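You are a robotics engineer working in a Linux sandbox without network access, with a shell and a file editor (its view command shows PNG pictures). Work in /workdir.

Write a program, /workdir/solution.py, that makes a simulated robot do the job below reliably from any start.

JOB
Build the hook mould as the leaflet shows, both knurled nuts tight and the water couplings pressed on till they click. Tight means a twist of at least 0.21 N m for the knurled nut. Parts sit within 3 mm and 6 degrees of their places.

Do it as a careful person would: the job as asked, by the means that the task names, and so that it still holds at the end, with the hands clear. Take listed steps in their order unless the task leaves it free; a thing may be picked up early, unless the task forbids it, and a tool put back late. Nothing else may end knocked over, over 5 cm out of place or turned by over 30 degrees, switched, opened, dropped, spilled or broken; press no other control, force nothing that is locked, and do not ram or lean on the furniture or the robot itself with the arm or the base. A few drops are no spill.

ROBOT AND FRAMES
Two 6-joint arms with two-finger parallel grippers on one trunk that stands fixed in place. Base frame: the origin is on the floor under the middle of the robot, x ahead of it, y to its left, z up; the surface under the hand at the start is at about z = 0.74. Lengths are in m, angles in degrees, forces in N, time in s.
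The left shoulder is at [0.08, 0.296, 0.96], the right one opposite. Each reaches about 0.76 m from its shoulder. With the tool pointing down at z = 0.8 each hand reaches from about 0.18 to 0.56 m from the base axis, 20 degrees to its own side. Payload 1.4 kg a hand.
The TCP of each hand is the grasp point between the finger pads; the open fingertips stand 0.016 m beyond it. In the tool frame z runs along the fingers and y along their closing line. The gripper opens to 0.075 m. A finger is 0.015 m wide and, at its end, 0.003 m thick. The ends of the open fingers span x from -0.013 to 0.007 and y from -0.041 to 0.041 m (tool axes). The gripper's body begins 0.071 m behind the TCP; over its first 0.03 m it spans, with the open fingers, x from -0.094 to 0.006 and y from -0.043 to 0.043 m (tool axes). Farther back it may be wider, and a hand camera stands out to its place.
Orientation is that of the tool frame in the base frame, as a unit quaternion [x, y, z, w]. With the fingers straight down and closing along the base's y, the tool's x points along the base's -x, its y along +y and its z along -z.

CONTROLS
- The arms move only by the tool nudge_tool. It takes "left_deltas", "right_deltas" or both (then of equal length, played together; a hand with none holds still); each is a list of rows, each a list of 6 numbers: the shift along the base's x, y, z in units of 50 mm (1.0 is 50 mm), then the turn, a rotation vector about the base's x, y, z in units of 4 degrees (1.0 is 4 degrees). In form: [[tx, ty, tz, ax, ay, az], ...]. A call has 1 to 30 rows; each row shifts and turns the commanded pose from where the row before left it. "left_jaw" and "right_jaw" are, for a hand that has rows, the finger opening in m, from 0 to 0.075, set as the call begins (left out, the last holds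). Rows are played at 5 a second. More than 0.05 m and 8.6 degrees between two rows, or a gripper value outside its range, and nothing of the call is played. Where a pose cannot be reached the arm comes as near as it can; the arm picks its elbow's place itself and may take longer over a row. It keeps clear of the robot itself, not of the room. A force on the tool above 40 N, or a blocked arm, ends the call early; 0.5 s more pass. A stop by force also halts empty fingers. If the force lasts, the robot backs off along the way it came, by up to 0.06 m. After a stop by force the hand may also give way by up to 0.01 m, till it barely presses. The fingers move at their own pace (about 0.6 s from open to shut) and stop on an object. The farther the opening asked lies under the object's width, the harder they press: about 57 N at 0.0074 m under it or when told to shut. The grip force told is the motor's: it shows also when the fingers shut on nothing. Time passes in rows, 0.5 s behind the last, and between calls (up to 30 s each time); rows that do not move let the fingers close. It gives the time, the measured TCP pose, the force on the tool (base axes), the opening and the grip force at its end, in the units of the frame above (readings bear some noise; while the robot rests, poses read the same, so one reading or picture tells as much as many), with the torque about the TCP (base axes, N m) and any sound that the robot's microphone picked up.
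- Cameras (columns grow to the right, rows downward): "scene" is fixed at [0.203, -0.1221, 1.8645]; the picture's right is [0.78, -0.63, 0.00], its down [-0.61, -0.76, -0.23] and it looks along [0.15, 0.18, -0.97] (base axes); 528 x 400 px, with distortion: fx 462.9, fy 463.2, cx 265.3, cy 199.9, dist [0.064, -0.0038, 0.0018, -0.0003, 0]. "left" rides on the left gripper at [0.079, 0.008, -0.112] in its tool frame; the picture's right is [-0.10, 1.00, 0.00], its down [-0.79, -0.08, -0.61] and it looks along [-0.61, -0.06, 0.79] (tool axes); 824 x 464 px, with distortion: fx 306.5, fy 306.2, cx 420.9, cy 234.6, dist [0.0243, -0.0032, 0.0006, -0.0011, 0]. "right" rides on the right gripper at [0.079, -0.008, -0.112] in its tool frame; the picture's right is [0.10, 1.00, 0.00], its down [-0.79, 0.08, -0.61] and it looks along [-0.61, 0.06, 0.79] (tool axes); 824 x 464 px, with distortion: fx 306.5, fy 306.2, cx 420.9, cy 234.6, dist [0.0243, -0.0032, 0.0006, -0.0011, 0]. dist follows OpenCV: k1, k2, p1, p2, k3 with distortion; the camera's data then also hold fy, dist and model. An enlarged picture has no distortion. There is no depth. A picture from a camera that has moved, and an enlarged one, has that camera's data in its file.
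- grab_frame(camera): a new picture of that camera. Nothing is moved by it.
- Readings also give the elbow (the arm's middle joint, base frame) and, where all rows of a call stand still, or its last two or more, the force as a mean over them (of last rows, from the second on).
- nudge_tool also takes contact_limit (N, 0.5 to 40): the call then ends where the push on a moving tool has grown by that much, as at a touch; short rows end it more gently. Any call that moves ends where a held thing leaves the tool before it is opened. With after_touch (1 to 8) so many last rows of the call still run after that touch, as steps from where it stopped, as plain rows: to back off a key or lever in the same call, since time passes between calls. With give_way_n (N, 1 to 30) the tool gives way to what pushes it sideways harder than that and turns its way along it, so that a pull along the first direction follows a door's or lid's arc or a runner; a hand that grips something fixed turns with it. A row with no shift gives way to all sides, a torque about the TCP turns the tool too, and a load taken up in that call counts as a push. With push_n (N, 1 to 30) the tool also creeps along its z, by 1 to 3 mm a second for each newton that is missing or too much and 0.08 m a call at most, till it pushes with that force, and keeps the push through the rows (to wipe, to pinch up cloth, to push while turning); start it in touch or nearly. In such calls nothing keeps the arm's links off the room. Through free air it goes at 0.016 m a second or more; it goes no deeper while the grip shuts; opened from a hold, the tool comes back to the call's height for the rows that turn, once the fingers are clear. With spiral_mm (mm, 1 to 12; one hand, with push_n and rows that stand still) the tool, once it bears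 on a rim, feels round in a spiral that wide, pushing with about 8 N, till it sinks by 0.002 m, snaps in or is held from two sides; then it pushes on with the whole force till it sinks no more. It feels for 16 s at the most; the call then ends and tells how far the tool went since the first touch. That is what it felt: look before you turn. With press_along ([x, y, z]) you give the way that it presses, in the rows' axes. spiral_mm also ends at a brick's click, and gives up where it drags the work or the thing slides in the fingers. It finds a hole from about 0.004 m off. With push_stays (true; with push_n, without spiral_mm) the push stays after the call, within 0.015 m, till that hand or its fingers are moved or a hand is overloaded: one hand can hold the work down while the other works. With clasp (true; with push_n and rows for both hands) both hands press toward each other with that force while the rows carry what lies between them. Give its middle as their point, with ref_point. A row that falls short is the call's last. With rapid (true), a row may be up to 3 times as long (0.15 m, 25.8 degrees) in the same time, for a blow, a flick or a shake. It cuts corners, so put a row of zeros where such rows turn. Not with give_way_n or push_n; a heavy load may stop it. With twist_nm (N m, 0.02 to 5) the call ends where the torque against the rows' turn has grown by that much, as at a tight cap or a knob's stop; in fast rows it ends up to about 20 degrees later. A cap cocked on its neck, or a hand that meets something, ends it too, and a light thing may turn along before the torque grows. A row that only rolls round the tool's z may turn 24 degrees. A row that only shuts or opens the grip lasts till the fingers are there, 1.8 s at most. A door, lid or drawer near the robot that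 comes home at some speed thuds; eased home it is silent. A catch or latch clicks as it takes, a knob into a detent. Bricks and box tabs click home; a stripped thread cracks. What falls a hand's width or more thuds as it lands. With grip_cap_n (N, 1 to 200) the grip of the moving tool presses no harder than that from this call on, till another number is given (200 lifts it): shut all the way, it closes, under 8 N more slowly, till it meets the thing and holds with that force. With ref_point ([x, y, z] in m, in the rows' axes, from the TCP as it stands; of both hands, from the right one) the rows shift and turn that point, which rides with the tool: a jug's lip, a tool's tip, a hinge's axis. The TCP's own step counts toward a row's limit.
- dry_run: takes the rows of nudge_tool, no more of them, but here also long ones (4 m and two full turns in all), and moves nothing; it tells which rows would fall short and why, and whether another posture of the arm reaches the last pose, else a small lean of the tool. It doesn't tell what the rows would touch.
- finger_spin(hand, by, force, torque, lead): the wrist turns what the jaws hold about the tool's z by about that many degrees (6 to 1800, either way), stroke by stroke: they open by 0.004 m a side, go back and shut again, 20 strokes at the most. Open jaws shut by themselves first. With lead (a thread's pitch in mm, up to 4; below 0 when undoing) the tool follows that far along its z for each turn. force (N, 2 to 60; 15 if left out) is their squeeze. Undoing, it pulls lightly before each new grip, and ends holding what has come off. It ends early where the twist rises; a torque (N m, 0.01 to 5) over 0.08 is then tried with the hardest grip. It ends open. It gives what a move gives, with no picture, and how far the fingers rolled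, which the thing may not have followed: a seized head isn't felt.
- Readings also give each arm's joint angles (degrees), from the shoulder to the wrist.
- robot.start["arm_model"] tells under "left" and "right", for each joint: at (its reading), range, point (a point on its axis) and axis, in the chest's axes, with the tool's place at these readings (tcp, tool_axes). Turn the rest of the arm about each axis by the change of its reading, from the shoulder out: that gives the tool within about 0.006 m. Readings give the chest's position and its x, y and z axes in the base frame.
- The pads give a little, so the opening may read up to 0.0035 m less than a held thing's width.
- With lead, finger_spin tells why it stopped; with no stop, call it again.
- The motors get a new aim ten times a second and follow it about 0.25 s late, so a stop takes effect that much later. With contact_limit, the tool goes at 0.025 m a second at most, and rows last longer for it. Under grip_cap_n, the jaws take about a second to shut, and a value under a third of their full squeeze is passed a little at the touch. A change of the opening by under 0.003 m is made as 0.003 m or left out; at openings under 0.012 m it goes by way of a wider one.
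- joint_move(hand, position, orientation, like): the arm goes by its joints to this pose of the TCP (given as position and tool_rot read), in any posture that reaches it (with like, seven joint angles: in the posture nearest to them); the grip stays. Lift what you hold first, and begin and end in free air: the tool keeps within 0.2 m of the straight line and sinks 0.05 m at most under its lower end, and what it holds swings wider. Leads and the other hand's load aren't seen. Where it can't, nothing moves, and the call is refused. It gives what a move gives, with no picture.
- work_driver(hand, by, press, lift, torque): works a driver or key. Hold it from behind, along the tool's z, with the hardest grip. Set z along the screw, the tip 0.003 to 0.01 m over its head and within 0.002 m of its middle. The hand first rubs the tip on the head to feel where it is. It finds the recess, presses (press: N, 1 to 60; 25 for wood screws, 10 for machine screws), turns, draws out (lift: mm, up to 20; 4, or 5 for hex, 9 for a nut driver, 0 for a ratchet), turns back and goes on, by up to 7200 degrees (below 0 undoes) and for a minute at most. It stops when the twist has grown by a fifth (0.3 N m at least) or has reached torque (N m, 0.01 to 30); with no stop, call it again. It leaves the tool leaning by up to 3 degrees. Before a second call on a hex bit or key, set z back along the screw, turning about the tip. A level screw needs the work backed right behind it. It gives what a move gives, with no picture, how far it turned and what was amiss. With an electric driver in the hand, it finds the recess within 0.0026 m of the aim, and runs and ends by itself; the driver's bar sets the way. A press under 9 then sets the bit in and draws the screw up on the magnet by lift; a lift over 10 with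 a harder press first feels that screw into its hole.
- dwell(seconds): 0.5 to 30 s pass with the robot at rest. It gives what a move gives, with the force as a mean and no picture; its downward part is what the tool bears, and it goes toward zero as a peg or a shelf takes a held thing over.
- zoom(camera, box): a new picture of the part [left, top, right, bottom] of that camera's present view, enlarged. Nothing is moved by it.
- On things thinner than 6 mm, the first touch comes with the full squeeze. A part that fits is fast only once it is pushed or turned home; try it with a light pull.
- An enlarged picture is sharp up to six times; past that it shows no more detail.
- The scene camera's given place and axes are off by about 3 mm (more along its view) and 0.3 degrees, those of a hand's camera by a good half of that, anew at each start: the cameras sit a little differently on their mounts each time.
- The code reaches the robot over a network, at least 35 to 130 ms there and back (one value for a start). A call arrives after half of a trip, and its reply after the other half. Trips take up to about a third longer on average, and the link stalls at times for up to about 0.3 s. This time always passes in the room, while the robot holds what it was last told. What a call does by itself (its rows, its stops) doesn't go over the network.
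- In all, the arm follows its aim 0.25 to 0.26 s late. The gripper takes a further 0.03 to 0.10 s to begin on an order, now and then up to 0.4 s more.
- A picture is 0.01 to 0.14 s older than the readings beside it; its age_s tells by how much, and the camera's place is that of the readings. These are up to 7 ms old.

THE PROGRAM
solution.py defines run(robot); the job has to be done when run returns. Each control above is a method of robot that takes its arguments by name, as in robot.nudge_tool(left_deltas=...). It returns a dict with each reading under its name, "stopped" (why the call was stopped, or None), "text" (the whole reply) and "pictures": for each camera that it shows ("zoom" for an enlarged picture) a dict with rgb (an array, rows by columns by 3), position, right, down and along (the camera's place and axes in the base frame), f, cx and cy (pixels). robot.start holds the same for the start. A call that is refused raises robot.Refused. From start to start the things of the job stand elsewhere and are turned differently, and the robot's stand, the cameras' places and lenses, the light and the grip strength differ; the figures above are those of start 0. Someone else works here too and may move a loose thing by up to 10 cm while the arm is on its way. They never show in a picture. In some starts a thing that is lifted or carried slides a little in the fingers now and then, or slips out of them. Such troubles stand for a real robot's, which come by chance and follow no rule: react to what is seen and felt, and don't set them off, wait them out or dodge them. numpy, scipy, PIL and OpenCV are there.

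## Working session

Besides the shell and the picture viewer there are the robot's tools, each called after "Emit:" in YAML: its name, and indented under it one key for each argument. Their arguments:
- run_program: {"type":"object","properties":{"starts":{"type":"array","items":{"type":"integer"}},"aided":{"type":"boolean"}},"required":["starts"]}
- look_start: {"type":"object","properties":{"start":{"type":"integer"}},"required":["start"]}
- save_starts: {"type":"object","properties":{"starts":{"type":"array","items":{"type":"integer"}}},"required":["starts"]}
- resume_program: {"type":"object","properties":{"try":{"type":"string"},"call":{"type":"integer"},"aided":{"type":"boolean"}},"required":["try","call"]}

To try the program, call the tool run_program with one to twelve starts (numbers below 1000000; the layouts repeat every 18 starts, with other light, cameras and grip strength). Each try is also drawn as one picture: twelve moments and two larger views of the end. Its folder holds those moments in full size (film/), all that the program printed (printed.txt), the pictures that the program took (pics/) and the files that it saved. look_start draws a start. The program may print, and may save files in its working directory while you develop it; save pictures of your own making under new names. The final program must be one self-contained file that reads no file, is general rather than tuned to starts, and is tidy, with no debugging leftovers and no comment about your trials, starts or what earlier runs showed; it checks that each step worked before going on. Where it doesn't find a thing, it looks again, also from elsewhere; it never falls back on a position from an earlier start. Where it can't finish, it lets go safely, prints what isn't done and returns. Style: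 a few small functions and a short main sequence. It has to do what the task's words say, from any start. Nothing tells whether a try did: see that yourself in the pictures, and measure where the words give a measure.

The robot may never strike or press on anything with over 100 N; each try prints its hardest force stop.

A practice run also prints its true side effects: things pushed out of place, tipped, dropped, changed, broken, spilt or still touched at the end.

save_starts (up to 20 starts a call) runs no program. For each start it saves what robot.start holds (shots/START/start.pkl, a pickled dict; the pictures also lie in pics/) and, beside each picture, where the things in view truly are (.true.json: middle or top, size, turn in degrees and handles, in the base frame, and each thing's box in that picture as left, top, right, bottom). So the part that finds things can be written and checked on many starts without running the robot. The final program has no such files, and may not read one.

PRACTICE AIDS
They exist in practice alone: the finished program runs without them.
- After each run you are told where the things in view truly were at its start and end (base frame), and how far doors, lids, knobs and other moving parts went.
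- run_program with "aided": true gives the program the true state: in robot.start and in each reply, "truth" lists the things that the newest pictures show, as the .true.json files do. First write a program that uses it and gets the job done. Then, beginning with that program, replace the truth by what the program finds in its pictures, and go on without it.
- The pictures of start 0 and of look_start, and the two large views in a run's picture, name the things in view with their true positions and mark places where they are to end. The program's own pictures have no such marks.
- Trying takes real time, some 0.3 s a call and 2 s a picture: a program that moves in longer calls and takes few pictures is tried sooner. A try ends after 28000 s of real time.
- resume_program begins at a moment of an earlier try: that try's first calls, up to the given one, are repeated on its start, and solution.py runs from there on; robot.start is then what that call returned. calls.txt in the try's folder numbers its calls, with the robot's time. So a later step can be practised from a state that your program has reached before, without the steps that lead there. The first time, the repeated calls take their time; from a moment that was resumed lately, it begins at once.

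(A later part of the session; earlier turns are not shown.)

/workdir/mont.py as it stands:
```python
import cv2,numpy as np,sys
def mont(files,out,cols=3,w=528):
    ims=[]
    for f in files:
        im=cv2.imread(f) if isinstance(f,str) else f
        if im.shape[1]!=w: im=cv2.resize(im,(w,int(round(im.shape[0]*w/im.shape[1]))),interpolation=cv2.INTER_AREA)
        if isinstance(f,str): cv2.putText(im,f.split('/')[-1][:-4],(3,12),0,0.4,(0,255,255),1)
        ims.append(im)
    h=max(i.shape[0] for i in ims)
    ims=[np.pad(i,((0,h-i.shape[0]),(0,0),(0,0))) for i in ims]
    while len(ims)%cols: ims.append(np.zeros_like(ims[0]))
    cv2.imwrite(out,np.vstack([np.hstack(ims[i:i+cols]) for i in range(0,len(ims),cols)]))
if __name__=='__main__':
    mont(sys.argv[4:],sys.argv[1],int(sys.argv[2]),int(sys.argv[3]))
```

```bash
cd /workdir; cat src/a_geometry.py src/b_parts.py
```

```text
import functools

import cv2
import numpy as np
from scipy.optimize import least_squares
from scipy.spatial import ConvexHull
from scipy.spatial.transform import Rotation

cv2.setNumThreads(1)

# ---------------------------------------------------------------- geometry

TABLE = 740.0
BARE, GREY, BRASS, RED, BLUE, UNSEEN = range(6)
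RANDOM = np.random.default_rng(0)


def turn(axis, degrees):
    """Rotation matrix about a coordinate axis (0, 1, 2)."""
    c, s = np.cos(np.radians(degrees)), np.sin(np.radians(degrees))
    i, j = (axis + 1) % 3, (axis + 2) % 3
    R = np.eye(3)
    R[i, i], R[i, j], R[j, i], R[j, j] = c, -s, s, c
    return R


def pose(p=(0, 0, 0), R=np.eye(3)):
    T = np.eye(4)
    T[:3, :3], T[:3, 3] = R, p
    return T


def flat(x, y, z, yaw=0.0):
    return pose((x, y, z), turn(2, yaw))


def inv(T):
    return pose(-T[:3, :3].T @ T[:3, 3], T[:3, :3].T)


def apply(T, points):
    return np.asarray(points, float) @ T[:3, :3].T + T[:3, 3]


def from_twist(v):
    """Pose from a shift and a rotation vector in degrees."""
    return pose(v[:3], cv2.Rodrigues(np.radians(np.asarray(v[3:], float)))[0])


def to_twist(T):
    return np.r_[T[:3, 3], Rotation.from_matrix(T[:3, :3]).as_rotvec(degrees=True)]


def raised(T, height):
    return pose((0, 0, height)) @ T


def heading(T):
    return np.degrees(np.arctan2(T[1, 0], T[0, 0]))


def lean(T):
    return np.degrees(np.arccos(np.clip(T[2, 2], -1, 1)))


def norm(v):
    return np.sqrt(np.einsum("...i,...i", v, v))


def apply_all(poses, points):
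    return points @ poses[:, :3, :3].transpose(0, 2, 1) + poses[:, None, :3, 3]


def from_twists(twists):
    T = np.tile(np.eye(4), (len(twists), 1, 1))
    T[:, :3, :3], T[:, :3, 3] = Rotation.from_rotvec(twists[:, 3:], degrees=True).as_matrix(), twists[:, :3]
    return T


def some(count, limit):
    """Indices of at most `limit` items, evenly spread."""
    return np.linspace(0, count - 1, min(count, limit)).astype(int)


class Shape:
    """Convex solids (for hiding and collisions) and the edges that a camera can see."""

    FACES = 18

    def __init__(self, tint=GREY):
        self.tint, self.corners, self.rods, self.planes = tint, [], [], np.zeros((0, self.FACES, 4))
        self.points, self.steps, self.skin = np.zeros((3, 0, 3))
        self.tints = np.zeros(0, int)

    def solid(self, corners, tint=None):
        hull = ConvexHull(corners)
        self.planes = np.r_[self.planes, [np.resize(np.unique(hull.equations.round(5), axis=0), (self.FACES, 4))]]
        weights = RANDOM.dirichlet((0.6, 0.6, 0.6), int(hull.area / 8 / len(hull.simplices)) + 5)
        skin = np.vstack([hull.points, *(weights @ hull.points[hull.simplices])])
        skin = skin[np.unique(np.floor(skin / max(3, hull.area ** 0.5 / 30)), axis=0, return_index=True)[1]]
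        self.skin, self.tints = np.r_[self.skin, skin], np.r_[self.tints, [tint or self.tint] * len(skin)]
        self.corners.append(hull.points)
        self.centres = np.array([(c.min(0) + c.max(0)) / 2 for c in self.corners])
        self.radii = np.array([norm(c - m).max() for c, m in zip(self.corners, self.centres)])
        self.low, self.high = np.vstack(self.corners).min(0), np.vstack(self.corners).max(0)
        return self

    def line(self, *path):
        for a, b in zip(np.array(path[:-1], float), np.array(path[1:], float)):
            n = int(np.ceil(norm(b - a) / (2.5 if norm(b - a) < 60 else 5)))
            self.points = np.r_[self.points, a + (np.arange(n)[:, None] + 0.5) / n * (b - a)]
            self.steps = np.r_[self.steps, np.tile((b - a) / n, (n, 1))]
        return self

    def outline(self, corners, z):
        return self.line(*[(x, y, z) for x, y in corners + corners[:1]])

    def circle(self, x, y, r, z):
        a = np.linspace(0, 2 * np.pi, int(8 + 2 * r), endpoint=False)
        self.points = np.r_[self.points, np.c_[x + r * np.cos(a), y + r * np.sin(a), 0 * a + z]]
        self.steps = np.r_[self.steps, np.c_[-np.sin(a), np.cos(a), 0 * a] * r * a[1]]
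        return self

    def block(self, x0, x1, y0, y1, z0, z1):
        return self.solid([(x, y, z) for x in (x0, x1) for y in (y0, y1) for z in (z0, z1)])

    def frame(self, length, width, z0, z1):
        corners = rectangle(0, length, width)
        for x, y in corners:
            self.line((x, y, z0), (x, y, z1))
        return self.outline(corners, z0).outline(corners, z1)

    def box(self, length, width, height):
        return self.block(-length / 2, length / 2, -width / 2, width / 2, 0, height).frame(length, width, 0, height)

    def rod(self, x, y, r, z0, z1, rims=(), tint=None):
        a = np.arange(16) * np.pi / 8
        self.solid([(x + r * c, y + r * s, z) for c, s in zip(np.cos(a), np.sin(a)) for z in (z0, z1)], tint)
        self.rods += [(x, y, r, z) for z in np.arange(z0 + 1.25, z1, 2.5)]
        for z in rims:
            self.circle(x, y, r, z)
        return self

    def edges(self, eye):
        """Edge points and their steps along the edge, with the outlines of rods as seen from eye."""
        if not self.rods:
            return self.points, self.steps
        x, y, r, z = np.array(self.rods * 2).T
        side = np.repeat([1, -1], len(self.rods))
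        away = np.maximum(np.hypot(eye[0] - x, eye[1] - y), r)
        a = np.arctan2(eye[1] - y, eye[0] - x) + side * np.arccos(r / away)
        outline = np.c_[x + r * np.cos(a), y + r * np.sin(a), z]
        return np.r_[self.points, outline], np.r_[self.steps, np.tile((0, 0, 2.5), (len(z), 1))]


def rectangle(x, length, width):
    return [(x + i * length / 2, j * width / 2) for i, j in ((-1, -1), (1, -1), (1, 1), (-1, 1))]


class Body:
    """Something with a pose that pictures can improve."""

    def __init__(self, kind, T, stance=np.eye(4), shape=None):
        self.kind, self.pose, self.stance, self.shape = kind, T, stance, shape or SHAPES[kind]
        self.sigma, self.share = 3.0, None

    def footing(self):
        """The level frame on the table under a body that rests in its stance."""
        T = self.pose @ inv(self.stance)
        return flat(*T[:2, 3], TABLE, heading(T))


# ---------------------------------------------------------------- the parts (origin: middle of the underside)

POST, GUIDE, NIPPLE = 106, 49, 58
POCKETS = (-69, -29, 29, 69)
PINS = ((-63, 8.5), (-23, 8.5), (23, -8.5), (63, -8.5))
HOOK = [(-13.6, 16.5), (-3.6, 20.8), (5.8, 15.8), (7.3, 8), (2.4, 4.2), (0.3, 7), (3.4, 10), (2.4, 14), (-3.6, 16.9),
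        (-10.2, 14.3), (-10.2, -3.3), (12.5, -9), (14.3, -13), (13, -17.8), (-12.5, -20.8), (-15.3, -18.5)]


def make_shapes():
    base, ejector, cover = Shape().box(262, 80, 14), Shape(RED).box(176, 50, 10), Shape().box(242, 56, 12)
    pocket = Shape().block(-121, 121, -28, 28, 0, 10).frame(242, 56, 0, 16)
    spacer = Shape().box(30, 56, 30).circle(0, 0, 6.6, 30)
    runner = Shape().box(14, 48, 16)
    for k in (-1, 1):
        base.rod(k * POST, 0, 6, 14, 83, [14]).rod(k * POST, 0, 5.2, 83, 96.5).circle(k * POST, 0, 4, 98)
        base.rod(k * GUIDE, 0, 4, 14, 38, [14]).circle(k * GUIDE, 0, 2.2, 42).rod(k * POST, k * 19, 2.5, 14, 20)
        spacer.circle(0, k * 19, 3.1, 30)
        ejector.circle(k * GUIDE, 0, 4.5, 10)
        pocket.block(-121, 121, k * 24.5, k * 28, 10, 16).circle(k * POST, 0, 6.6, 16)
        for x0, x1 in ((7.5, 10.5), (47.5, 50.5), (87.5, 121)):
            pocket.block(k * x0, k * x1, -28, 28, 10, 16)
        runner.line((-7, 2 * k, 16), (7, 2 * k, 16))
        cover.circle(k * POST, 0, 6.6, 12).rod(k * NIPPLE, 0, 3.6, 12, 20, [12], BRASS).circle(k * NIPPLE, 0, 2, 22)
    for x, y in PINS:
        ejector.rod(x, y, 2, 10, 53, tint=UNSEEN)
        pocket.circle(x, y, 2.6, 10)
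    for x in (0, *POCKETS):
        pocket.outline(rectangle(x, 37 if x else 15, 49), 16).outline(rectangle(x, 37 if x else 15, 49), 10)
    insert = Shape(BRASS).box(36, 48, 16).circle(-6, -8.5, 2.5, 16).outline(HOOK, 16)
    return {
        "base": base, "pocket plate": pocket, "cover plate": cover.circle(0, 0, 6.6, 12), "ejector plate": ejector,
        "spacer": spacer, "insert": insert.outline([(-9.7, -12), (9, -12), (9, -15), (-9.7, -15)], 16),
        "wooden block": Shape(BRASS).box(40, 40, 20).circle(0, 0, 7, 20),
        "ring": Shape().rod(0, 0, 23, 0, 10, [0, 10]).circle(0, 0, 11.7, 10),
        "runner bar": runner,
        "coupling": Shape(BLUE).rod(0, 0, 8.5, 0, 16, [0, 16]).circle(0, 0, 4, 0)
        .rod(0, 0, 8.5, 16, 18.5, [18.5], BRASS).rod(0, 0, 3.8, 18.5, 34, [34], BRASS),
        "nut": Shape(BRASS).rod(0, 0, 14.7, 3.5, 14, [3.5, 14]).rod(0, 0, 10, 0, 3.5).circle(0, 0, 5.2, 14),
        "bush": Shape().rod(0, 0, 11, 11.5, 28, [11.5, 28]).rod(0, 0, 5.8, 0, 11.5).circle(0, 0, 9.3, 29.7),
        "spring": Shape(BLUE).rod(0, 0, 7.8, 0, 19, [1.3, 18]).circle(0, 0, 5.5, 18),
    }


@functools.lru_cache(maxsize=None)
def hand_shape(gap):
    """The gripper with its camera and wrist, in the tool frame."""
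    hand = Shape().block(-94, 8, -46, 46, -105, -54).block(-85, 5, -38, 38, -210, -105).block(5, 94, -22, 22, -140, -116)
    sections = ((16, -5, 3), (-9, -31, 7.5), (-54, -90, 26))
    for k in (-1, 1):
        for piece in (sections[:2], sections[1:]):
            hand.solid([(x, k * (gap / 2 + y), z) for z, back, width in piece for x in (back, 7) for y in (0, width)])
        hand.block(-94, 8, k * gap / 2, k * (gap / 2 + 28), -75, -54)
    return hand


SHAPES = make_shapes()
COUNTS = dict.fromkeys(SHAPES, 1) | {"spacer": 2, "spring": 2, "insert": 4, "nut": 2, "coupling": 2}
TURNS = dict.fromkeys(SHAPES, 180) | dict.fromkeys(("ring", "nut", "bush", "spring", "coupling"), 0) | {"insert": 360}
STANCES = {kind: [np.eye(4)] for kind in SHAPES} | {"coupling": [pose((-12, 0, 8.5), turn(1, 90))]}
```

```bash
cd /workdir; cat src/c_arm.py src/d_fit.py
```

```text
# ---------------------------------------------------------------- arms

LINKS = ((0, 0, 0), (20, 0, 0), (0, 0, 264), (0, 0, 252.2), (0, 0, 74), (0, 0, 0))
AXES = (2, 1, 1, 1, 0, 2)
BENT = np.array([0, 0, -13.76, 13.76, 0, 0])
LOW, HIGH = np.array([[-148, -88, 20, -88, -88, -118], [148, 118, 175, 88, 88, 118]])
TCP = pose((44, 0, 166.3))
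DOWN = pose(R=turn(1, 180))
MOUNTS = {"left": (79, 7.75, -112, -28.41, -31.36, 91.78), "right": (79, -7.75, -112, -30.56, -27.74, 81.13)}


def chain(q, errors=np.zeros((8, 6))):
    """The frames from the shoulder to the TCP, each followed by a small error twist."""
    frames = [from_twist(errors[0])]
    for link, axis, angle, error in zip(LINKS, AXES, q + BENT, errors[1:]):
        frames.append(frames[-1] @ pose(link, turn(axis, angle)) @ from_twist(error))
    return frames + [frames[-1] @ TCP @ from_twist(errors[7])]


def solve(T):
    """Joint angles for TCP poses relative to the shoulder; out of reach gives a straight elbow."""
    R = T[..., :3, :3]
    x, y, z = np.moveaxis(T[..., :3, 3] - R @ TCP[:3, 3], -1, 0)
    swing = np.arctan2(y, x)
    c, s = np.cos(swing)[..., None], np.sin(swing)[..., None]
    out, side = c * R[..., 0, :] + s * R[..., 1, :], c * R[..., 1, :] - s * R[..., 0, :]
    pitch = np.arctan2(out[..., 2], R[..., 2, 2]) % (2 * np.pi)
    r, h = np.hypot(x, y) - 20 - 74 * np.sin(pitch), z - 74 * np.cos(pitch)
    bend = np.arccos(np.clip((r * r + h * h - 264 ** 2 - 252.2 ** 2) / (2 * 264 * 252.2), -1, 1))
    lift = np.arctan2(r, h) - np.arctan2(252.2 * np.sin(bend), 264 + 252.2 * np.cos(bend))
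    wrist = pitch - lift - bend, -np.arcsin(side[..., 2].clip(-1, 1)), np.arctan2(side[..., 0], side[..., 1])
    return np.degrees(np.stack((swing, lift, bend, *wrist), -1)) - BENT


def margin(q):
    return np.minimum(q - LOW, HIGH - q).min(-1)


class Kinematics:
    """Where the hand truly is for given joint readings; a Kalman filter learns the arm's errors."""

    def __init__(self, side):
        self.shoulder = pose((60, 300 * side, 960))
        sizes = np.tile([1.5, 1.5, 1.5, 0.1, 0.1, 0.1], (9, 1))
        sizes[0, :2], sizes[7], sizes[8] = 20, (2.5, 2.5, 2.5, 0.5, 0.7, 0.5), 0.7
        self.offsets = [6 * (j + 1) + 3 + axis for j, axis in enumerate(AXES)]
        sizes.flat[self.offsets] = 2.5
        self.errors, self.doubt, self.last = np.zeros(54), np.diag(sizes.ravel() ** 2), np.zeros(6)

    @staticmethod
    def loads(q):
        """How much the hand's weight bends each joint."""
        frames = chain(q)
        hand = apply(frames[6], (0, 0, 50))
        return np.array([np.cross(F[:3, axis], F[:3, 3] - hand)[2] for F, axis in zip(frames[1:], AXES)]) / 300

    def frames(self, q):
        return [self.shoulder @ F for F in chain(q + self.errors[48:] * self.loads(q), self.errors[:48].reshape(8, 6))]

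    def tool(self, q):
        return self.frames(q)[-1]

    def roughly(self, T):
        """Joint readings for one or many tool poses, good to a degree."""
        stand, tool = self.shoulder @ from_twist(self.errors[:6]), from_twist(self.errors[42:48])
        return solve(inv(stand) @ T @ inv(tool)) - self.errors[self.offsets]

    def joints(self, T):
        q = goal = self.roughly(T)
        for _ in range(3):
            q = q + goal - self.roughly(self.tool(q))
        return q

    def slope(self, q):
        frames = self.frames(q)
        H = np.hstack([carry_twist(inv(F) @ frames[-1]) for F in frames])
        return np.c_[H, H[:, self.offsets] * self.loads(q)]

    def expect(self, q):
        """The covariance of the tool's pose; play in the gears adds to it whenever the joints have moved."""
        motion, self.last = np.abs(q - self.last), q
        self.doubt[self.offsets, self.offsets] += np.minimum(motion, 0.06) ** 2 + 1e-4 * motion + 1e-4
        H = self.slope(q)
        return H @ self.doubt @ H.T

    def learn(self, q, T, covariance):
        """Take in a tool pose and its covariance that were fitted with this filter's own as a prior."""
        H = self.slope(q)
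        prior = H @ self.doubt @ H.T
        gain = self.doubt @ H.T @ np.linalg.inv(prior)
        for _ in range(3):
            self.errors += gain @ to_twist(inv(self.tool(q)) @ T)
        self.doubt -= gain @ (prior - covariance) @ gain.T


class Arm:
    def __init__(self, robot, name):
        self.robot, self.name, self.side = robot, name, 1 if name == "left" else -1
        self.model, self.mount = Kinematics(self.side), from_twist(MOUNTS[name])
        self.held = self.grip = None
        self.note(robot.start)
        self.aim = self.q

    def note(self, reply):
        R = Rotation.from_quat(reply[self.name + "_tool_rot"]).as_matrix()
        self.q = solve(inv(self.model.shoulder) @ pose(np.multiply(reply[self.name + "_position"], 1000), R))
        self.gap, self.reply = 1000 * reply[self.name + "_finger_gap"], reply

    def hand(self):
        return Body("hand", self.model.tool(self.q), shape=hand_shape(round(self.gap)))

    def look(self):
        return View(self.robot.grab_frame(camera=self.name)["pictures"][self.name], self)

    def play(self, path, step=40, jaw=None, rest=0, **options):
        """Move the aim through joint waypoints, in rows of at most `step` mm."""
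        poses = [chain(self.aim)[-1]]
        for a, b in zip([self.aim, *path], path):
            n = int(np.ceil(max(np.abs(b - a) @ (9, 9, 8, 4.5, 3.5, 1) / step / 1.5, 1)))
            while True:
                leg = [chain(a + (b - a) * k / n)[-1] for k in range(n + 1)]
                if max(max(norm(r[:3]) * 50 / step, norm(r[3:]) * 4 / min(8.4, step / 3)) for r in rows_between(leg)) <= 1:
                    break
                n += 1
            poses += leg[1:]
        rows = rows_between(poses + poses[-1:] * rest)
        if jaw is not None:
            options[self.name + "_jaw"] = float(np.clip(jaw, 0, 75)) / 1000
        for i in range(0, len(rows), 30):
            self.note(self.robot.nudge_tool(**{self.name + "_deltas": rows[i:i + 30]}, **options))
            if self.reply["stopped"]:
                self.aim = self.q
                return False
        self.aim = path[-1] if len(path) else self.aim
        return True


def rows_between(poses):
    return [[*(b[:3, 3] - a[:3, 3]) / 50, *to_twist(b @ inv(a))[3:] / 4] for a, b in zip(poses, poses[1:])]


# ---------------------------------------------------------------- fitting shapes to pictures

class View:
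    """A picture from an arm's camera, with the hand as a body whose pose can be fitted."""

    def __init__(self, picture, arm):
        self.arm, self.q, self.hand, self.rgb = arm, arm.q, arm.hand(), picture["rgb"]
        self.f = np.array([picture["f"], picture.get("fy", picture["f"])])
        self.centre = np.array([picture["cx"], picture["cy"]])
        self.dist = picture.get("dist", np.zeros(5))
        self.size = np.array(self.rgb.shape[1::-1])
        smooth = cv2.GaussianBlur(self.rgb.astype(np.float32), (0, 0), 0.7)
        self.gx, self.gy = (cv2.Sobel(smooth, -1, i, 1 - i, scale=1 / 8) for i in (1, 0))
        self.tints = tints_of(smooth)

    @property
    def camera(self):
        return self.hand.pose @ self.arm.mount

    def project(self, points):
        p = apply(inv(self.camera), points)
        x, y = (np.where(p[..., 2] > 20, p[..., i] / np.maximum(p[..., 2], 20), 2.0).clip(-2, 2) for i in (0, 1))
        k1, k2, p1, p2, _ = self.dist
        r2 = x * x + y * y
        s = 1 + r2 * (k1 + k2 * r2) + 2 * (p1 * y + p2 * x)
        return np.stack((x * s + p2 * r2, y * s + p1 * r2), -1) * self.f + self.centre

    def inside(self, uv, border=3):
        return np.all((uv > border) & (uv < self.size - 1 - border), axis=-1)

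    def directions(self, blur):
        """The picture's edge directions, as vectors of twice their angle."""
        xx, yy, xy = (np.einsum("ijk,ijk->ij", a, b) for a, b in ((self.gx,) * 2, (self.gy,) * 2, (self.gx, self.gy)))
        return cv2.GaussianBlur(np.dstack((yy - xx, -2 * xy)) / (xx + yy + 80)[..., None], (0, 0), blur)


def tints_of(rgb):
    """Sort the pixels into the blue of the bare table and the colours of the parts."""
    r, g, b = np.moveaxis(rgb / (rgb.sum(2, keepdims=True) + 20), 2, 0)
    blueness = b - r
    table = np.median(blueness[blueness > min(0.06, np.percentile(blueness, 90))])
    tests = r - g > 0.2, blueness < -0.08, (blueness < 0.4 * table) | (g > b), blueness > table + 0.1
    return np.select(tests, (RED, BRASS, GREY, BLUE), BARE).astype(np.uint8)


def sample(image, uv):
    return cv2.remap(image, uv.astype(np.float32), None, cv2.INTER_LINEAR)


class Solids:
    """All convex solids of some bodies, in the base frame."""

    def __init__(self, bodies):
        self.centres = np.vstack([apply(b.pose, b.shape.centres) for b in bodies])
        self.radii = np.concatenate([b.shape.radii for b in bodies])
        self.planes = np.vstack([b.shape.planes @ inv(b.pose) for b in bodies])

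    def hide(self, eye, points):
        """Which points cannot be seen from eye?"""
        rays, centres = points - eye, self.centres - eye
        along = (rays / norm(rays)[:, None]) @ centres.T
        near = (np.sum(centres ** 2, 1) - along ** 2 < self.radii ** 2) & (along - self.radii < norm(rays)[:, None])
        i, j = np.nonzero(near)
        height = (self.planes @ np.r_[eye, 1] + 0.25)[j]
        rate = np.einsum("nkd,nd->nk", self.planes[j, :, :3], rays[i]) + 1e-9
        enter = np.where(rate < 0, -height / rate, 0).max(1, initial=0)
        leave = np.where(rate > 0, -height / rate, 1).min(1, initial=1)
        return np.bincount(i[enter < leave], minlength=len(points)) > 0

    def distance(self, points, limit=30.0):
        """A lower bound of each point's distance from the solids (below zero: inside), up to limit."""
        i, j = np.nonzero(norm(points[:, None] - self.centres) < self.radii + limit)
        out = np.full(len(points), limit)
        np.minimum.at(out, i, (np.einsum("nkd,nd->nk", self.planes[j, :, :3], points[i]) + self.planes[j, :, 3]).max(1))
        return out


class Edges:
    """The edges of some bodies that a view should show, and what the picture has across them."""

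    def __init__(self, view, bodies, solids):
        self.view, self.bodies = view, bodies
        eye = view.camera[:3, 3]
        local = [b.shape.edges(apply(inv(b.pose), eye)) for b in bodies]
        points = np.vstack([apply(b.pose, p) for b, (p, _) in zip(bodies, local)])
        steps = np.vstack([s @ b.pose[:3, :3].T for b, (_, s) in zip(bodies, local)])
        uv = view.project(points)
        keep = np.flatnonzero(view.inside(uv))
        keep = keep[~solids.hide(eye, points[keep])]
        self.owner = np.repeat(np.arange(len(bodies)), [len(p) for p, _ in local])[keep]
        self.local, self.uv = np.vstack([p for p, _ in local])[keep], uv[keep]
        self.points, self.steps = points[keep], steps[keep]
        along = (view.project(points[keep] + 0.1 * steps[keep]) - self.uv) * 10
        self.weight = np.minimum(norm(along) / 5, 1)
        self.normal = along[:, ::-1] * (1, -1) / (norm(along)[:, None] + 1e-9)

    def search(self, reach):
        """Keep the strongest steps of colour within reach (pixels) of each edge point."""
        offsets = np.arange(-reach - 1, reach + 2.0)
        uv = self.uv[:, None] + self.normal[:, None] * offsets[:, None]
        gx, gy = sample(self.view.gx, uv), sample(self.view.gy, uv)
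        nx, ny = self.normal[:, 0, None, None], self.normal[:, 1, None, None]
        across, along = norm(gx * nx + gy * ny), norm(gx * ny - gy * nx)
        a, b, c = across[:, :-2], across[:, 1:-1], across[:, 2:]
        peak = (b > a) & (b >= c) & (b > 1.6 * along[:, 1:-1]) & self.view.inside(uv[:, 1:-1], 1)
        strength = peak * b * b / (b * b + 30) * np.minimum(0.4 + b / 50, 1.3)
        place = offsets[1:-1] + 0.5 * (a - c) / np.minimum(a - 2 * b + c, -1e-6) * peak
        best = np.argsort(-strength, axis=1)[:, :4]
        self.strength, self.place = (np.take_along_axis(v, best, 1) for v in (strength, place))
        return self

    def match(self, spread):
        """The points in the base frame, how far each is from its picture edge, and how sure that is."""
        poses = np.array([b.pose for b in self.bodies])[self.owner]
        points = np.einsum("nij,nj->ni", poses[:, :3, :3], self.local) + poses[:, :3, 3]
        gaps = self.place - np.sum((self.view.project(points) - self.uv) * self.normal, 1)[:, None]
        w = self.strength * np.exp(-0.5 * (gaps / spread) ** 2)
        return points, np.sum(w * gaps, 1) / (w.sum(1) + 1e-9), w.sum(1) / (w.sum(1) + 0.15)

    def slope(self, points):
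        """Pixels across the edge for each mm that a point moves."""
        R = self.view.camera[:3, :3]
        p = apply(inv(self.view.camera), points)
        depth = np.maximum(p[:, 2:], 20)
        g = np.c_[self.normal, -np.sum(self.normal * p[:, :2], 1, keepdims=True) / depth]
        return g * self.view.f[0] / depth @ R.T


def twist_slope(T, points, slope):
    """Turn slopes per mm of point motion into slopes per twist of the frame T."""
    return np.c_[slope @ T[:3, :3], np.radians(np.cross(points - T[:3, 3], slope) @ T[:3, :3])]


class Hint:
    """Expect a body at pose T (relative to an anchor, if given), with sigmas or a covariance in `axes`."""

    def __init__(self, body, doubt, T, anchor=None, axes=np.eye(4)):
        self.body, self.pose, self.anchor, self.axes = body, T, anchor, axes
        self.weight = np.linalg.inv(np.linalg.cholesky(doubt) if np.ndim(doubt) == 2 else np.diag(doubt))

    def rows(self):
        expected = (self.anchor.pose @ self.pose if self.anchor else self.pose) @ self.axes
        slopes = {self.body: self.weight @ carry_twist(self.axes)}
        if self.anchor:
            slopes[self.anchor] = -self.weight @ carry_twist(self.pose @ self.axes)
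        return -self.weight @ to_twist(inv(expected) @ self.body.pose @ self.axes), slopes


def carry_twist(T):
    """The matrix that gives, for a twist of a frame, the twist of the frame T that is fixed in it."""
    R = T[:3, :3].T
    return np.block([[R, R @ np.radians(np.cross(np.eye(3), T[:3, 3])).T], [np.zeros((3, 3)), R]])


def fit(views, bodies, hints, others=(), reaches=(8, 4, 2)):
    """Move the hinted bodies and cameras until the bodies' edges lie on the pictures' edges.

    `others` only hide things. Returns, for each body, the share of its visible edge points that
    have a picture edge on them and the number of those points, and for each hinted one its covariance.
    """
    free = {b: slice(6 * i, 6 * i + 6) for i, b in enumerate(dict.fromkeys(h.body for h in hints))}
    information = np.eye(6 * len(free))
    for reach in reaches:
        solids = Solids([*bodies, *others])
        found = [e.search(reach) for e in (Edges(v, bodies, solids) for v in views) if len(e.uv)]
        for spread in np.geomspace(0.6 * reach, max(0.25 * reach, 0.7), 4) if free else ():
            rows = [edge_rows(e, spread, free) for e in found] + [hint_rows(h, free) for h in hints]
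            J, r = np.vstack([j for j, _ in rows]), np.concatenate([r for _, r in rows])
            information = J.T @ J
            step = np.linalg.solve(information, J.T @ r)
            for body, columns in free.items():
                body.pose = body.pose @ from_twist(step[columns])
    hit, seen = np.zeros((2, len(bodies)))
    for e in found:
        hit += np.bincount(e.owner, e.weight * e.match(0.8)[2], len(bodies))
        seen += np.bincount(e.owner, e.weight, len(bodies))
    covariance = np.linalg.inv(information)
    return Fit(dict(zip(bodies, hit / (seen + 1e-6))), dict(zip(bodies, seen)),
               {b: covariance[c, c] for b, c in free.items()})


class Fit:
    def __init__(self, share, seen, covariance):
        self.share, self.seen, self.covariance = share, seen, covariance


def edge_rows(edges, spread, free):
    points, gaps, sure = edges.match(spread)
    slope, J = edges.slope(points), np.zeros((len(gaps), 6 * len(free)))
    if edges.view.hand in free:
        J[:, free[edges.view.hand]] = -twist_slope(edges.view.hand.pose, points, slope)
    for i, body in enumerate(edges.bodies):
        if body in free:
            own = edges.owner == i
            J[own, free[body]] += twist_slope(body.pose, points[own], slope[own])
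    w = np.sqrt(edges.weight * sure) / (1.3 * spread)
    return J * w[:, None], gaps * w


def hint_rows(hint, free):
    r, slopes = hint.rows()
    J = np.zeros((6, 6 * len(free)))
    for body, slope in slopes.items():
        if body in free:
            J[:, free[body]] = slope
    return J, r
```

```bash
cd /workdir; cat src/e_find.py src/f_world.py; cat vdev.py; cat t_world.py; cat solution.py
```

```text
# ---------------------------------------------------------------- finding things

GRID = np.stack(np.meshgrid(np.arange(140, 820, 5), np.arange(-640, 640, 5), TABLE), -1)[:, :, 0]


def resting(body, sigma):
    """Expect a body to rest on the table within sigma of where it is."""
    doubt = sigma, sigma, 0.15, 0.15, 0.15, 30 * sigma / body.shape.high[0] ** 0.9
    return Hint(body, doubt, body.footing() @ body.stance, axes=inv(body.stance))


def agreement(view, directions, poses, points, steps):
    """How well some edges lie on the picture's edges, for each of many poses."""
    uv = view.project(apply_all(poses, points))
    x, y = np.moveaxis(view.project(apply_all(poses, points + 0.2 * steps)) - uv, -1, 0)
    found = sample(directions, uv)
    return np.mean((found[..., 0] * (x * x - y * y) + found[..., 1] * 2 * x * y) / (x * x + y * y + 0.01), 1)


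def align(view, bodies, others, covariance):
    """Shift a hand whose pose is far from certain until the known bodies match its picture."""
    edges, start = Edges(view, bodies, Solids([*bodies, *others])), view.hand.pose
    pick, twists = some(len(edges.uv), 300), np.zeros((30, 6))
    points, steps = apply(inv(start), edges.points[pick]), edges.steps[pick] @ start[:3, :3]
    for blur, scale in ((6, 1.3), (4, 0.6), (3, 0.3), (2, 0.15), (1.2, 0.07)) if len(pick) else ():
        twists = np.repeat(twists, 30, 0) + scale * RANDOM.multivariate_normal(np.zeros(6), covariance, 900)
        score = agreement(view, view.directions(blur), start @ np.linalg.inv(from_twists(twists)), points, steps)
        twists = twists[np.argsort(-score)[:30]]
    view.hand.pose = start @ from_twist(twists[0])


def unexplained(view, bodies):
    """The picture's tints, without its border and the places that known bodies cover."""
    tints = view.tints.copy()
    tints[[0, -1]] = tints[:, [0, -1]] = UNSEEN
    for body in bodies:
        for corners in body.shape.corners:
            points = apply(body.pose, corners)
            if apply(inv(view.camera), points)[:, 2].min() > 20:
                outline = cv2.convexHull(view.project(points).round().astype(np.int32))
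                cv2.fillConvexPoly(tints, outline, UNSEEN)
                cv2.polylines(tints, [outline], True, UNSEEN, 3)
    return tints


def tints_at(view, tints, points):
    u, v = np.moveaxis(view.project(points).round().clip(0, view.size - 1).astype(int), -1, 0)
    return tints[v, u]


def open_table(view):
    """Which cells of GRID are not part of something big that is no table, like the floor or the leaflet."""
    foreign = np.uint8(tints_at(view, view.tints, GRID) != BARE)
    return cv2.dilate(cv2.erode(foreign, np.ones((21, 21))), np.ones((23, 23))) == 0


def likeness(view, tints, shape, stance, poses, count):
    """For each footing: the share of the shape that shows its tints, and of its surroundings that is table."""
    skin = apply(stance, shape.skin)
    mirrors = (shape.tints == GREY) & (skin[:, 2] < np.percentile(skin[:, 2], 65) - 0.1)
    pick = np.flatnonzero((shape.tints != UNSEEN) & ~mirrors)
    pick = pick[some(len(pick), count)]
    middle, half = (skin.max(0) + skin.min(0)) / 2, np.ptp(skin, axis=0) / 2
    inner = middle + (skin[pick] - middle) * np.maximum(1 - 2 / half, 0.7)
    a = np.linspace(0, 2 * np.pi, count // 2, endpoint=False)
    around = (middle + (half + 9) * (1.3 * np.c_[np.cos(a), np.sin(a), 0 * a]).clip(-1, 1)) * (1, 1, 0)
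    on, off = (tints_at(view, tints, apply_all(poses, p)) for p in (inner, around))
    return np.mean((on == shape.tints[pick]) + 0.4 * (on == UNSEEN), 1), np.mean((off == BARE) + 0.5 * (off == UNSEEN), 1)


def candidates(view, tints, kind, stance):
    """The few places on the table where a thing of this kind would best explain the picture."""
    shape, above = SHAPES[kind], 1e3 * stance[2, :3]
    near = norm(GRID - view.camera[:3, 3]) < 1.9 * (view.camera[2, 3] - TABLE)
    height = np.percentile(apply(stance, shape.skin)[:, 2], 65)
    seeds = GRID[near & open_table(view) & (tints_at(view, tints, GRID + (0, 0, height)) == shape.tint)]
    period = TURNS[kind] if lean(stance) < 1 else 360
    twists = np.repeat(np.c_[seeds, 0 * seeds][some(len(seeds), 1000)], 12 if period else 1, 0)
    twists[:, 5] = RANDOM.uniform(0, period, len(twists))
    points, steps = shape.edges(above)
    pick = np.flatnonzero(~Solids([Body(kind, np.eye(4))]).hide(above, points))
    pick = pick[some(len(pick), 80)]
    points, steps = apply(stance, points[pick]), steps[pick] @ stance[:3, :3].T
    wander = np.array([4, 4, 0, 0, 0, min(300 / shape.high[0], 15, period)])
    for blur, keep, scale in ((0, 60, 1), (2.5, 30, 0.5), (1.5, 12, 0.25), (1.0, 4, 0)):
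        if not len(twists):
            return []
        poses = from_twists(twists)
        colour, bare = likeness(view, tints, shape, stance, poses, 48 if blur else 24)
        score = colour + 0.7 * bare + (blur and 1.5 * blur * agreement(view, view.directions(blur), poses, points, steps))
        best = distinct(twists, np.where((colour > 0.4) & (bare > 0.3), score, -1), 3 * wander * max(scale, 0.5), keep)
        twists = np.repeat(best, 25 if scale else 1, 0)
        twists += scale * wander * RANDOM.normal(size=twists.shape)
    return [Body(kind, T @ stance, stance) for T in from_twists(twists)]


def distinct(twists, score, apart, count):
    """The best twists, no two of them alike."""
    chosen = []
    while len(chosen) < count and score.max() > 0:
        chosen.append(twists[score.argmax()])
        score = np.where(np.all(np.abs(twists - chosen[-1]) <= apart, 1), -1, score)
    return np.reshape(chosen, (-1, 6))


def find(view, kind, known):
    """The thing of a kind that the picture shows best besides the known bodies, if any."""
    tints, best = unexplained(view, known), (0, None)
    for body in [b for stance in STANCES[kind] for b in candidates(view, tints, kind, stance)]:
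        result = fit([view], [body], [resting(body, 3)], known, reaches=(4, 2))
        body.share, seen = result.share[body], result.seen[body]
        colour, bare = likeness(view, tints, body.shape, body.stance, body.footing()[None], 100)
        need = 0.42 if body.shape.tint == BLUE else 0.55 + 0.5 * max(0.7 - bare[0], 0)
        DEBUG and DEBUG(view, kind, [(body.share, seen, colour[0], bare[0], body)])
        if body.share > need and seen > 0.08 * len(body.shape.points) and colour > 0.6:
            best = max(best, ((body.share + colour[0] - 0.9) * seen ** 0.5, body), key=lambda b: b[0])
    return best[1]


def find_base(view):
    """The base in a picture from an arm that is not yet calibrated: (merit, hand's pose seen from the base)."""
    start, prior, found = view.hand.pose, view.arm.model.expect(view.q), [(0, None)]
    for base in candidates(view, unexplained(view, [view.hand]), "base", np.eye(4)):
        swing = carry_twist(inv(base.pose) @ start) * (5, 5, 6, 2.5, 2.5, 1.5)
        align(view, [base], [view.hand], swing @ swing.T)
        result = fit([view], [base], [Hint(view.hand, prior, start), resting(base, 20)], [view.hand], reaches=(5, 3, 2))
        found.append(((result.share[base] - 0.5) * result.seen[base], inv(base.pose) @ view.hand.pose))
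        view.hand.pose = start
    return max(found, key=lambda f: f[0])


class World:
    """What the robot believes: the base, the loose things on the table and the parts built in."""

    def __init__(self, arms):
        self.arms, self.base, self.loose, self.built = arms, None, [], {}

    def bodies(self):
        return [self.base, *self.built, *self.loose]

    def missing(self, kind):
        held = [arm.held for arm in self.arms if arm.held]
        return COUNTS[kind] - sum(b.kind == kind for b in self.bodies() + held)

    def calibrate(self, views):
        """Learn a fresh arm's errors from its views of the base, and find the things in them."""
        best = 0, None, None
        for view in views:
            best = max(best, (*find_base(view), view), key=lambda b: b[0])
            if best[0] > 50:
                break
        merit, seen_from_base, view = best
        if merit < 25:
            return False
        if self.base is None:
            T = view.hand.pose @ inv(seen_from_base)
            self.base = Body("base", flat(*T[:2, 3], TABLE, heading(T)))
        options = [self.base.pose @ flat(0, 0, 0, a) @ seen_from_base for a in (0, 180)]
        self.update([view], min(options, key=lambda T: norm(to_twist(inv(T) @ view.hand.pose))))
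        self.search(view)
        done, rest = [view], [v for v in views if v is not view]
        while rest:
            view = min(rest, key=lambda v: min(norm(v.q - d.q) for d in done))
            rest.remove(view)
            if self.update([view]):
                self.search(view)
                done.append(view)
        return True

    def update(self, views, start=None):
        """Fit the hands and everything they see; loose things that are no longer there are forgotten."""
        hands, hints = [v.hand for v in views], []
        for view in views:
            view.hand.pose, prior = view.arm.model.tool(view.q), view.arm.model.expect(view.q)
            hints.append(Hint(view.hand, prior, view.hand.pose))
            if start is not None:
                view.hand.pose = start
            elif np.trace(prior[:3, :3]) > 6:
                align(view, self.bodies(), hands, prior)
        bodies = [b for b in self.bodies() if any(v.inside(v.project(b.pose[:3, 3]), -80) for v in views) or b is self.base]
        before = {b: b.pose for b in bodies}
        hints += [resting(b, b.sigma) for b in bodies if b in self.loose]
        result = fit(views, bodies, hints, hands, reaches=(5, 3, 2))
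        share = sum(result.share[b] * result.seen[b] for b in bodies) / (sum(result.seen.values()) + 20)
        DEBUG and print('  share', round(share, 2), round(sum(result.seen.values())), [(b.kind, round(result.share[b], 2), round(result.seen[b])) for b in bodies if result.share[b] < 0.5 and result.seen[b] > 8])
        for body in [b for b in bodies if b in self.loose]:
            if share > 0.5 and result.share[body] > 0.45:
                body.pose = body.footing() @ body.stance
                body.sigma = 0.6 + np.trace(result.covariance[body][:3, :3] / 2) ** 0.5
            else:
                body.pose = before[body]
            body.share = result.share[body] if share > 0.5 and result.seen[body] > 0.12 * len(body.shape.points) else None
        for view in views if share > 0.5 else ():
            view.arm.model.learn(view.q, view.hand.pose, result.covariance[view.hand])
        return share > 0.5

    def search(self, view):
        """Look again for the things that fit badly, forget those that are gone, and look for the missing."""
        for body in [b for b in self.loose if b.share is not None and b.share < 0.6]:
            self.loose.remove(body)
            known = [*self.bodies(), view.hand]
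            colour, _ = likeness(view, unexplained(view, known), body.shape, body.stance, body.footing()[None], 100)
            if colour > 0.45:
                better = find(view, body.kind, known)
                near = better and norm(better.pose[:3, 3] - body.pose[:3, 3]) < 60
                self.loose.append(better if better and better.share > body.share + (0.03 if near else 0.25) else body)
        for kind in SHAPES:
            while self.missing(kind) > 0 and (body := find(view, kind, [*self.bodies(), view.hand])):
                self.loose.append(body)
        for body in self.loose:
            body.share = None


DEBUG = None
import os
os.environ['OMP_NUM_THREADS']=os.environ['OPENBLAS_NUM_THREADS']='1'
import sys,json,pickle,glob,time
for _f in sorted(glob.glob('/workdir/src/*.py')): exec(compile(open(_f).read(),_f,'exec'))
from mont import mont
np.set_printoptions(precision=2,suppress=True,linewidth=200)
NAMES={'water coupling':'coupling','mould base':'base','spacer block':'spacer','return spring':'spring','ejector plate':'ejector plate','pocket plate':'pocket plate','cavity insert':'insert','runner bar':'runner bar','cover plate':'cover plate','sprue bush':'bush','locating ring':'ring','knurled nut':'nut'}
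def truth(i):
    return [Body(NAMES[t['name']],flat(t['centre'][0]*1e3,t['centre'][1]*1e3,TABLE,t['yaw'])) for t in json.load(open(f'/workdir/shots/{i%18}/pics/000_scene.true.json'))['things']]
def load(f):
    p=json.load(open(f+'.json')); p={k:(np.array(v) if isinstance(v,list) else v) for k,v in p.items()}
    p['rgb']=cv2.imread(f+'.png')[...,::-1].copy(); return p
def cam_pose(p):
    U,_,V=np.linalg.svd(np.array([p['right'],p['down'],p['along']]).T); return pose(np.array(p['position'])*1e3,U@V)
def draw(view,bodies,others=(),s=2,box=None):
    im=cv2.resize(view.rgb[...,::-1],None,fx=s,fy=s,interpolation=cv2.INTER_CUBIC)
    e=Edges(view,bodies,Solids([*bodies,*others]))
    if len(e.uv):
        sure=e.search(2).match(0.8)[2]
        for u,k in zip(e.uv,sure): cv2.circle(im,tuple(np.round(((u+.5)*s-.5)*8).astype(int)),8 if s>1 else 5,(0,255,0) if k>0.5 else (255,0,255),-1,cv2.LINE_AA,3)
    if box is not None: im=im[box[1]*s:box[3]*s,box[0]*s:box[2]*s]
    return im
PAL=np.array([(120,90,60),(200,200,200),(0,200,255),(0,0,255),(255,0,0),(0,0,0)],np.uint8)
def survey_log(d):
    L=pickle.load(open(d+'/log.pkl','rb'));F=sorted(glob.glob(d+'/pics/*t.png'))[2:]
    for l,f in zip(L,F): l['pic']['rgb']=cv2.imread(f)[...,::-1].copy()
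    return L
def fake_arm(name):
    a=Arm.__new__(Arm);a.name=name;a.side=1 if name=='left' else -1;a.model=Kinematics(a.side);a.mount=from_twist(MOUNTS[name]);a.held=a.grip=None;return a
def survey_views(d):
    arms={n:fake_arm(n) for n in ('left','right')};V=[]
    for l in survey_log(d):
        a=arms[l['hand']];a.q=l['q'];a.gap=l['gap'];V.append(View(l['pic'],a))
    return arms,V
from vdev import *
import vdev
LOG=[]
def dbg(view,kind,found): LOG.append((view,kind,found))
if len(sys.argv)==2: vdev.DEBUG=dbg
def compare(w,st):
    T=truth(st);G=min((T[0].pose@flat(0,0,0,a)@inv(w.base.pose) for a in (0,180)),key=lambda G:abs(heading(G)))
    out=[];used=set()
    for t in T[1:]:
        c=[(norm((G@b.pose-t.pose)[:3,3]),b) for b in w.loose if b.kind==t.kind]
        d,b=min(c,key=lambda c:c[0]) if c else (99,None)
        if d>10: out.append(f'MISS {t.kind}{t.pose[:2,3]}');continue
        used.add(b);per={'insert':360}.get(t.kind,180);e=(heading(G@b.pose)-heading(t.pose)+per/2)%per-per/2
        if t.kind in('ring','nut','bush','spring'): e=0
        if d>5 or abs(e)>4: out.append(f'{t.kind} {d:.1f} {e:.0f}')
    return out+[f'[{b.kind} {(G@b.pose)[:2,3].round()}]' for b in w.loose if b not in used and b.kind not in('coupling','nut','wooden block')],G
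for st in map(int,sys.argv[1:]):
    arms,V=survey_views(glob.glob(f'runs/01[23]_start{st}')[0]);w=World(list(arms.values()));t=time.time()
    for k in (0,6): 
        if not w.calibrate([V[k+i] for i in (5,1,2,0,4,3)]): print('FAIL')
    o,G=compare(w,st)
    print(st,round(time.time()-t),{k:w.missing(k) for k in SHAPES if w.missing(k)},*o)
    pickle.dump(dict(base=w.base.pose,G=G,loose=[(b.kind,b.pose,b.stance) for b in w.loose],hands=[v.hand.pose for v in V],models={n:(a.model.errors,a.model.doubt) for n,a in arms.items()}),open(f'tmp/world{st%18}.pkl','wb'))
mont([draw(v,w.bodies(),[v.hand],1) for v in V],'tmp/z.png',3,660)
if len(sys.argv)==2:
    T=truth(st)
    for v,kind,found in LOG:
        if w.missing(kind) or kind in os.environ.get('K',''):
            for f in sorted(found,key=lambda f:-f[0])[:2]: print(V.index(v),kind,np.array(f[:4]),len(f[4].shape.points),(G@f[4].pose)[:2,3].round())
import sys
sys.path.insert(0,'/workdir')
from vdev import *
def park(a): return np.array([30*a.side,-20,75,85,0,0.])
def run(robot):
    arms=[Arm(robot,n) for n in ('left','right')]
    arms[1].play([park(arms[1])],jaw=0);a=arms[0];m=a.model
    st=int(os.getcwd().split('start')[-1]);rng=np.random.default_rng(st)
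    if st==54:
        for yaw in (0,90):
          for y in (0,150,300,480):
            out=[]
            for z in (755,790,830,880,960):
                a.play([m.joints(flat(330,y,960,yaw)@DOWN)]) if z==755 else 0
                P=[chain(a.aim)[-1]]+[inv(m.shoulder)@flat(x,y,z,yaw)@DOWN for x in np.arange(330,90,-10)]
                r=robot.dry_run(left_deltas=rows_between(P));out.append(r['text'][:230] if (yaw,y,z)==(0,0,755) else '')
                out.append(str(r.get('left hand would fall short'))[:40])
            print(yaw,y,out)
        return
    W=np.array([.5,.5,.5,.5,.5,.5])
    res={k:[] for k in 'ABCD'}
    for n in range(8):
        T0=flat(rng.uniform(350,500),rng.uniform(0,150),885,rng.uniform(-70,20))@DOWN
        for k in res:
            T=pose(rng.uniform(-8,8,3))@T0;qd=m.joints(T);up=m.joints(raised(T,25))-qd
            a.play([qd+up+rng.uniform(-2,2,6)]);a.play([qd],step=10);E=[]
            for it in range(6):
                e=qd-a.q;E.append(to_twist(inv(T)@m.tool(a.q)))
                if k=='A': a.play([a.aim+0.8*e])
                if k=='B': g=a.aim+e*(1 if it else 0);o=up*0.4+np.array([.8,0,0,0,1,1]);o[1:4]=np.sign(o[1:4])*np.maximum(abs(o[1:4]),1.2);a.play([g+o,g+o,g+o*.5,g+o*.2,g],step=20)
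                if k=='C': g=a.aim+e*(0.8 if it else 0);o=np.array([.5,1,-.8,.9,.9,.8]);a.play([g+o*s for s in (1.2,1.2,-1,-1,.8,.8,-.6,-.6,.45,.45,-.3,-.3,.15,0)],step=45)
                if k=='D':
                    lag=a.aim-a.q;f=np.array([.15,.3,.28,.25,.35,.22]);go=np.abs(e)>0.04
                    a.play([np.where(go,np.where(lag*np.sign(e)<f,qd+f*np.sign(e),a.aim+e),a.aim)])
            res[k].append(E)
    pickle.dump(res,open('res.pkl','wb'))
    for k,E in res.items():
        E=np.array(E);print(k,'lateral',np.median(norm(E[...,:2]),0),'max',norm(E[...,:2]).max(0),'z',np.abs(E[...,2]).mean(0),'rot',norm(E[...,3:]).mean(0))
```

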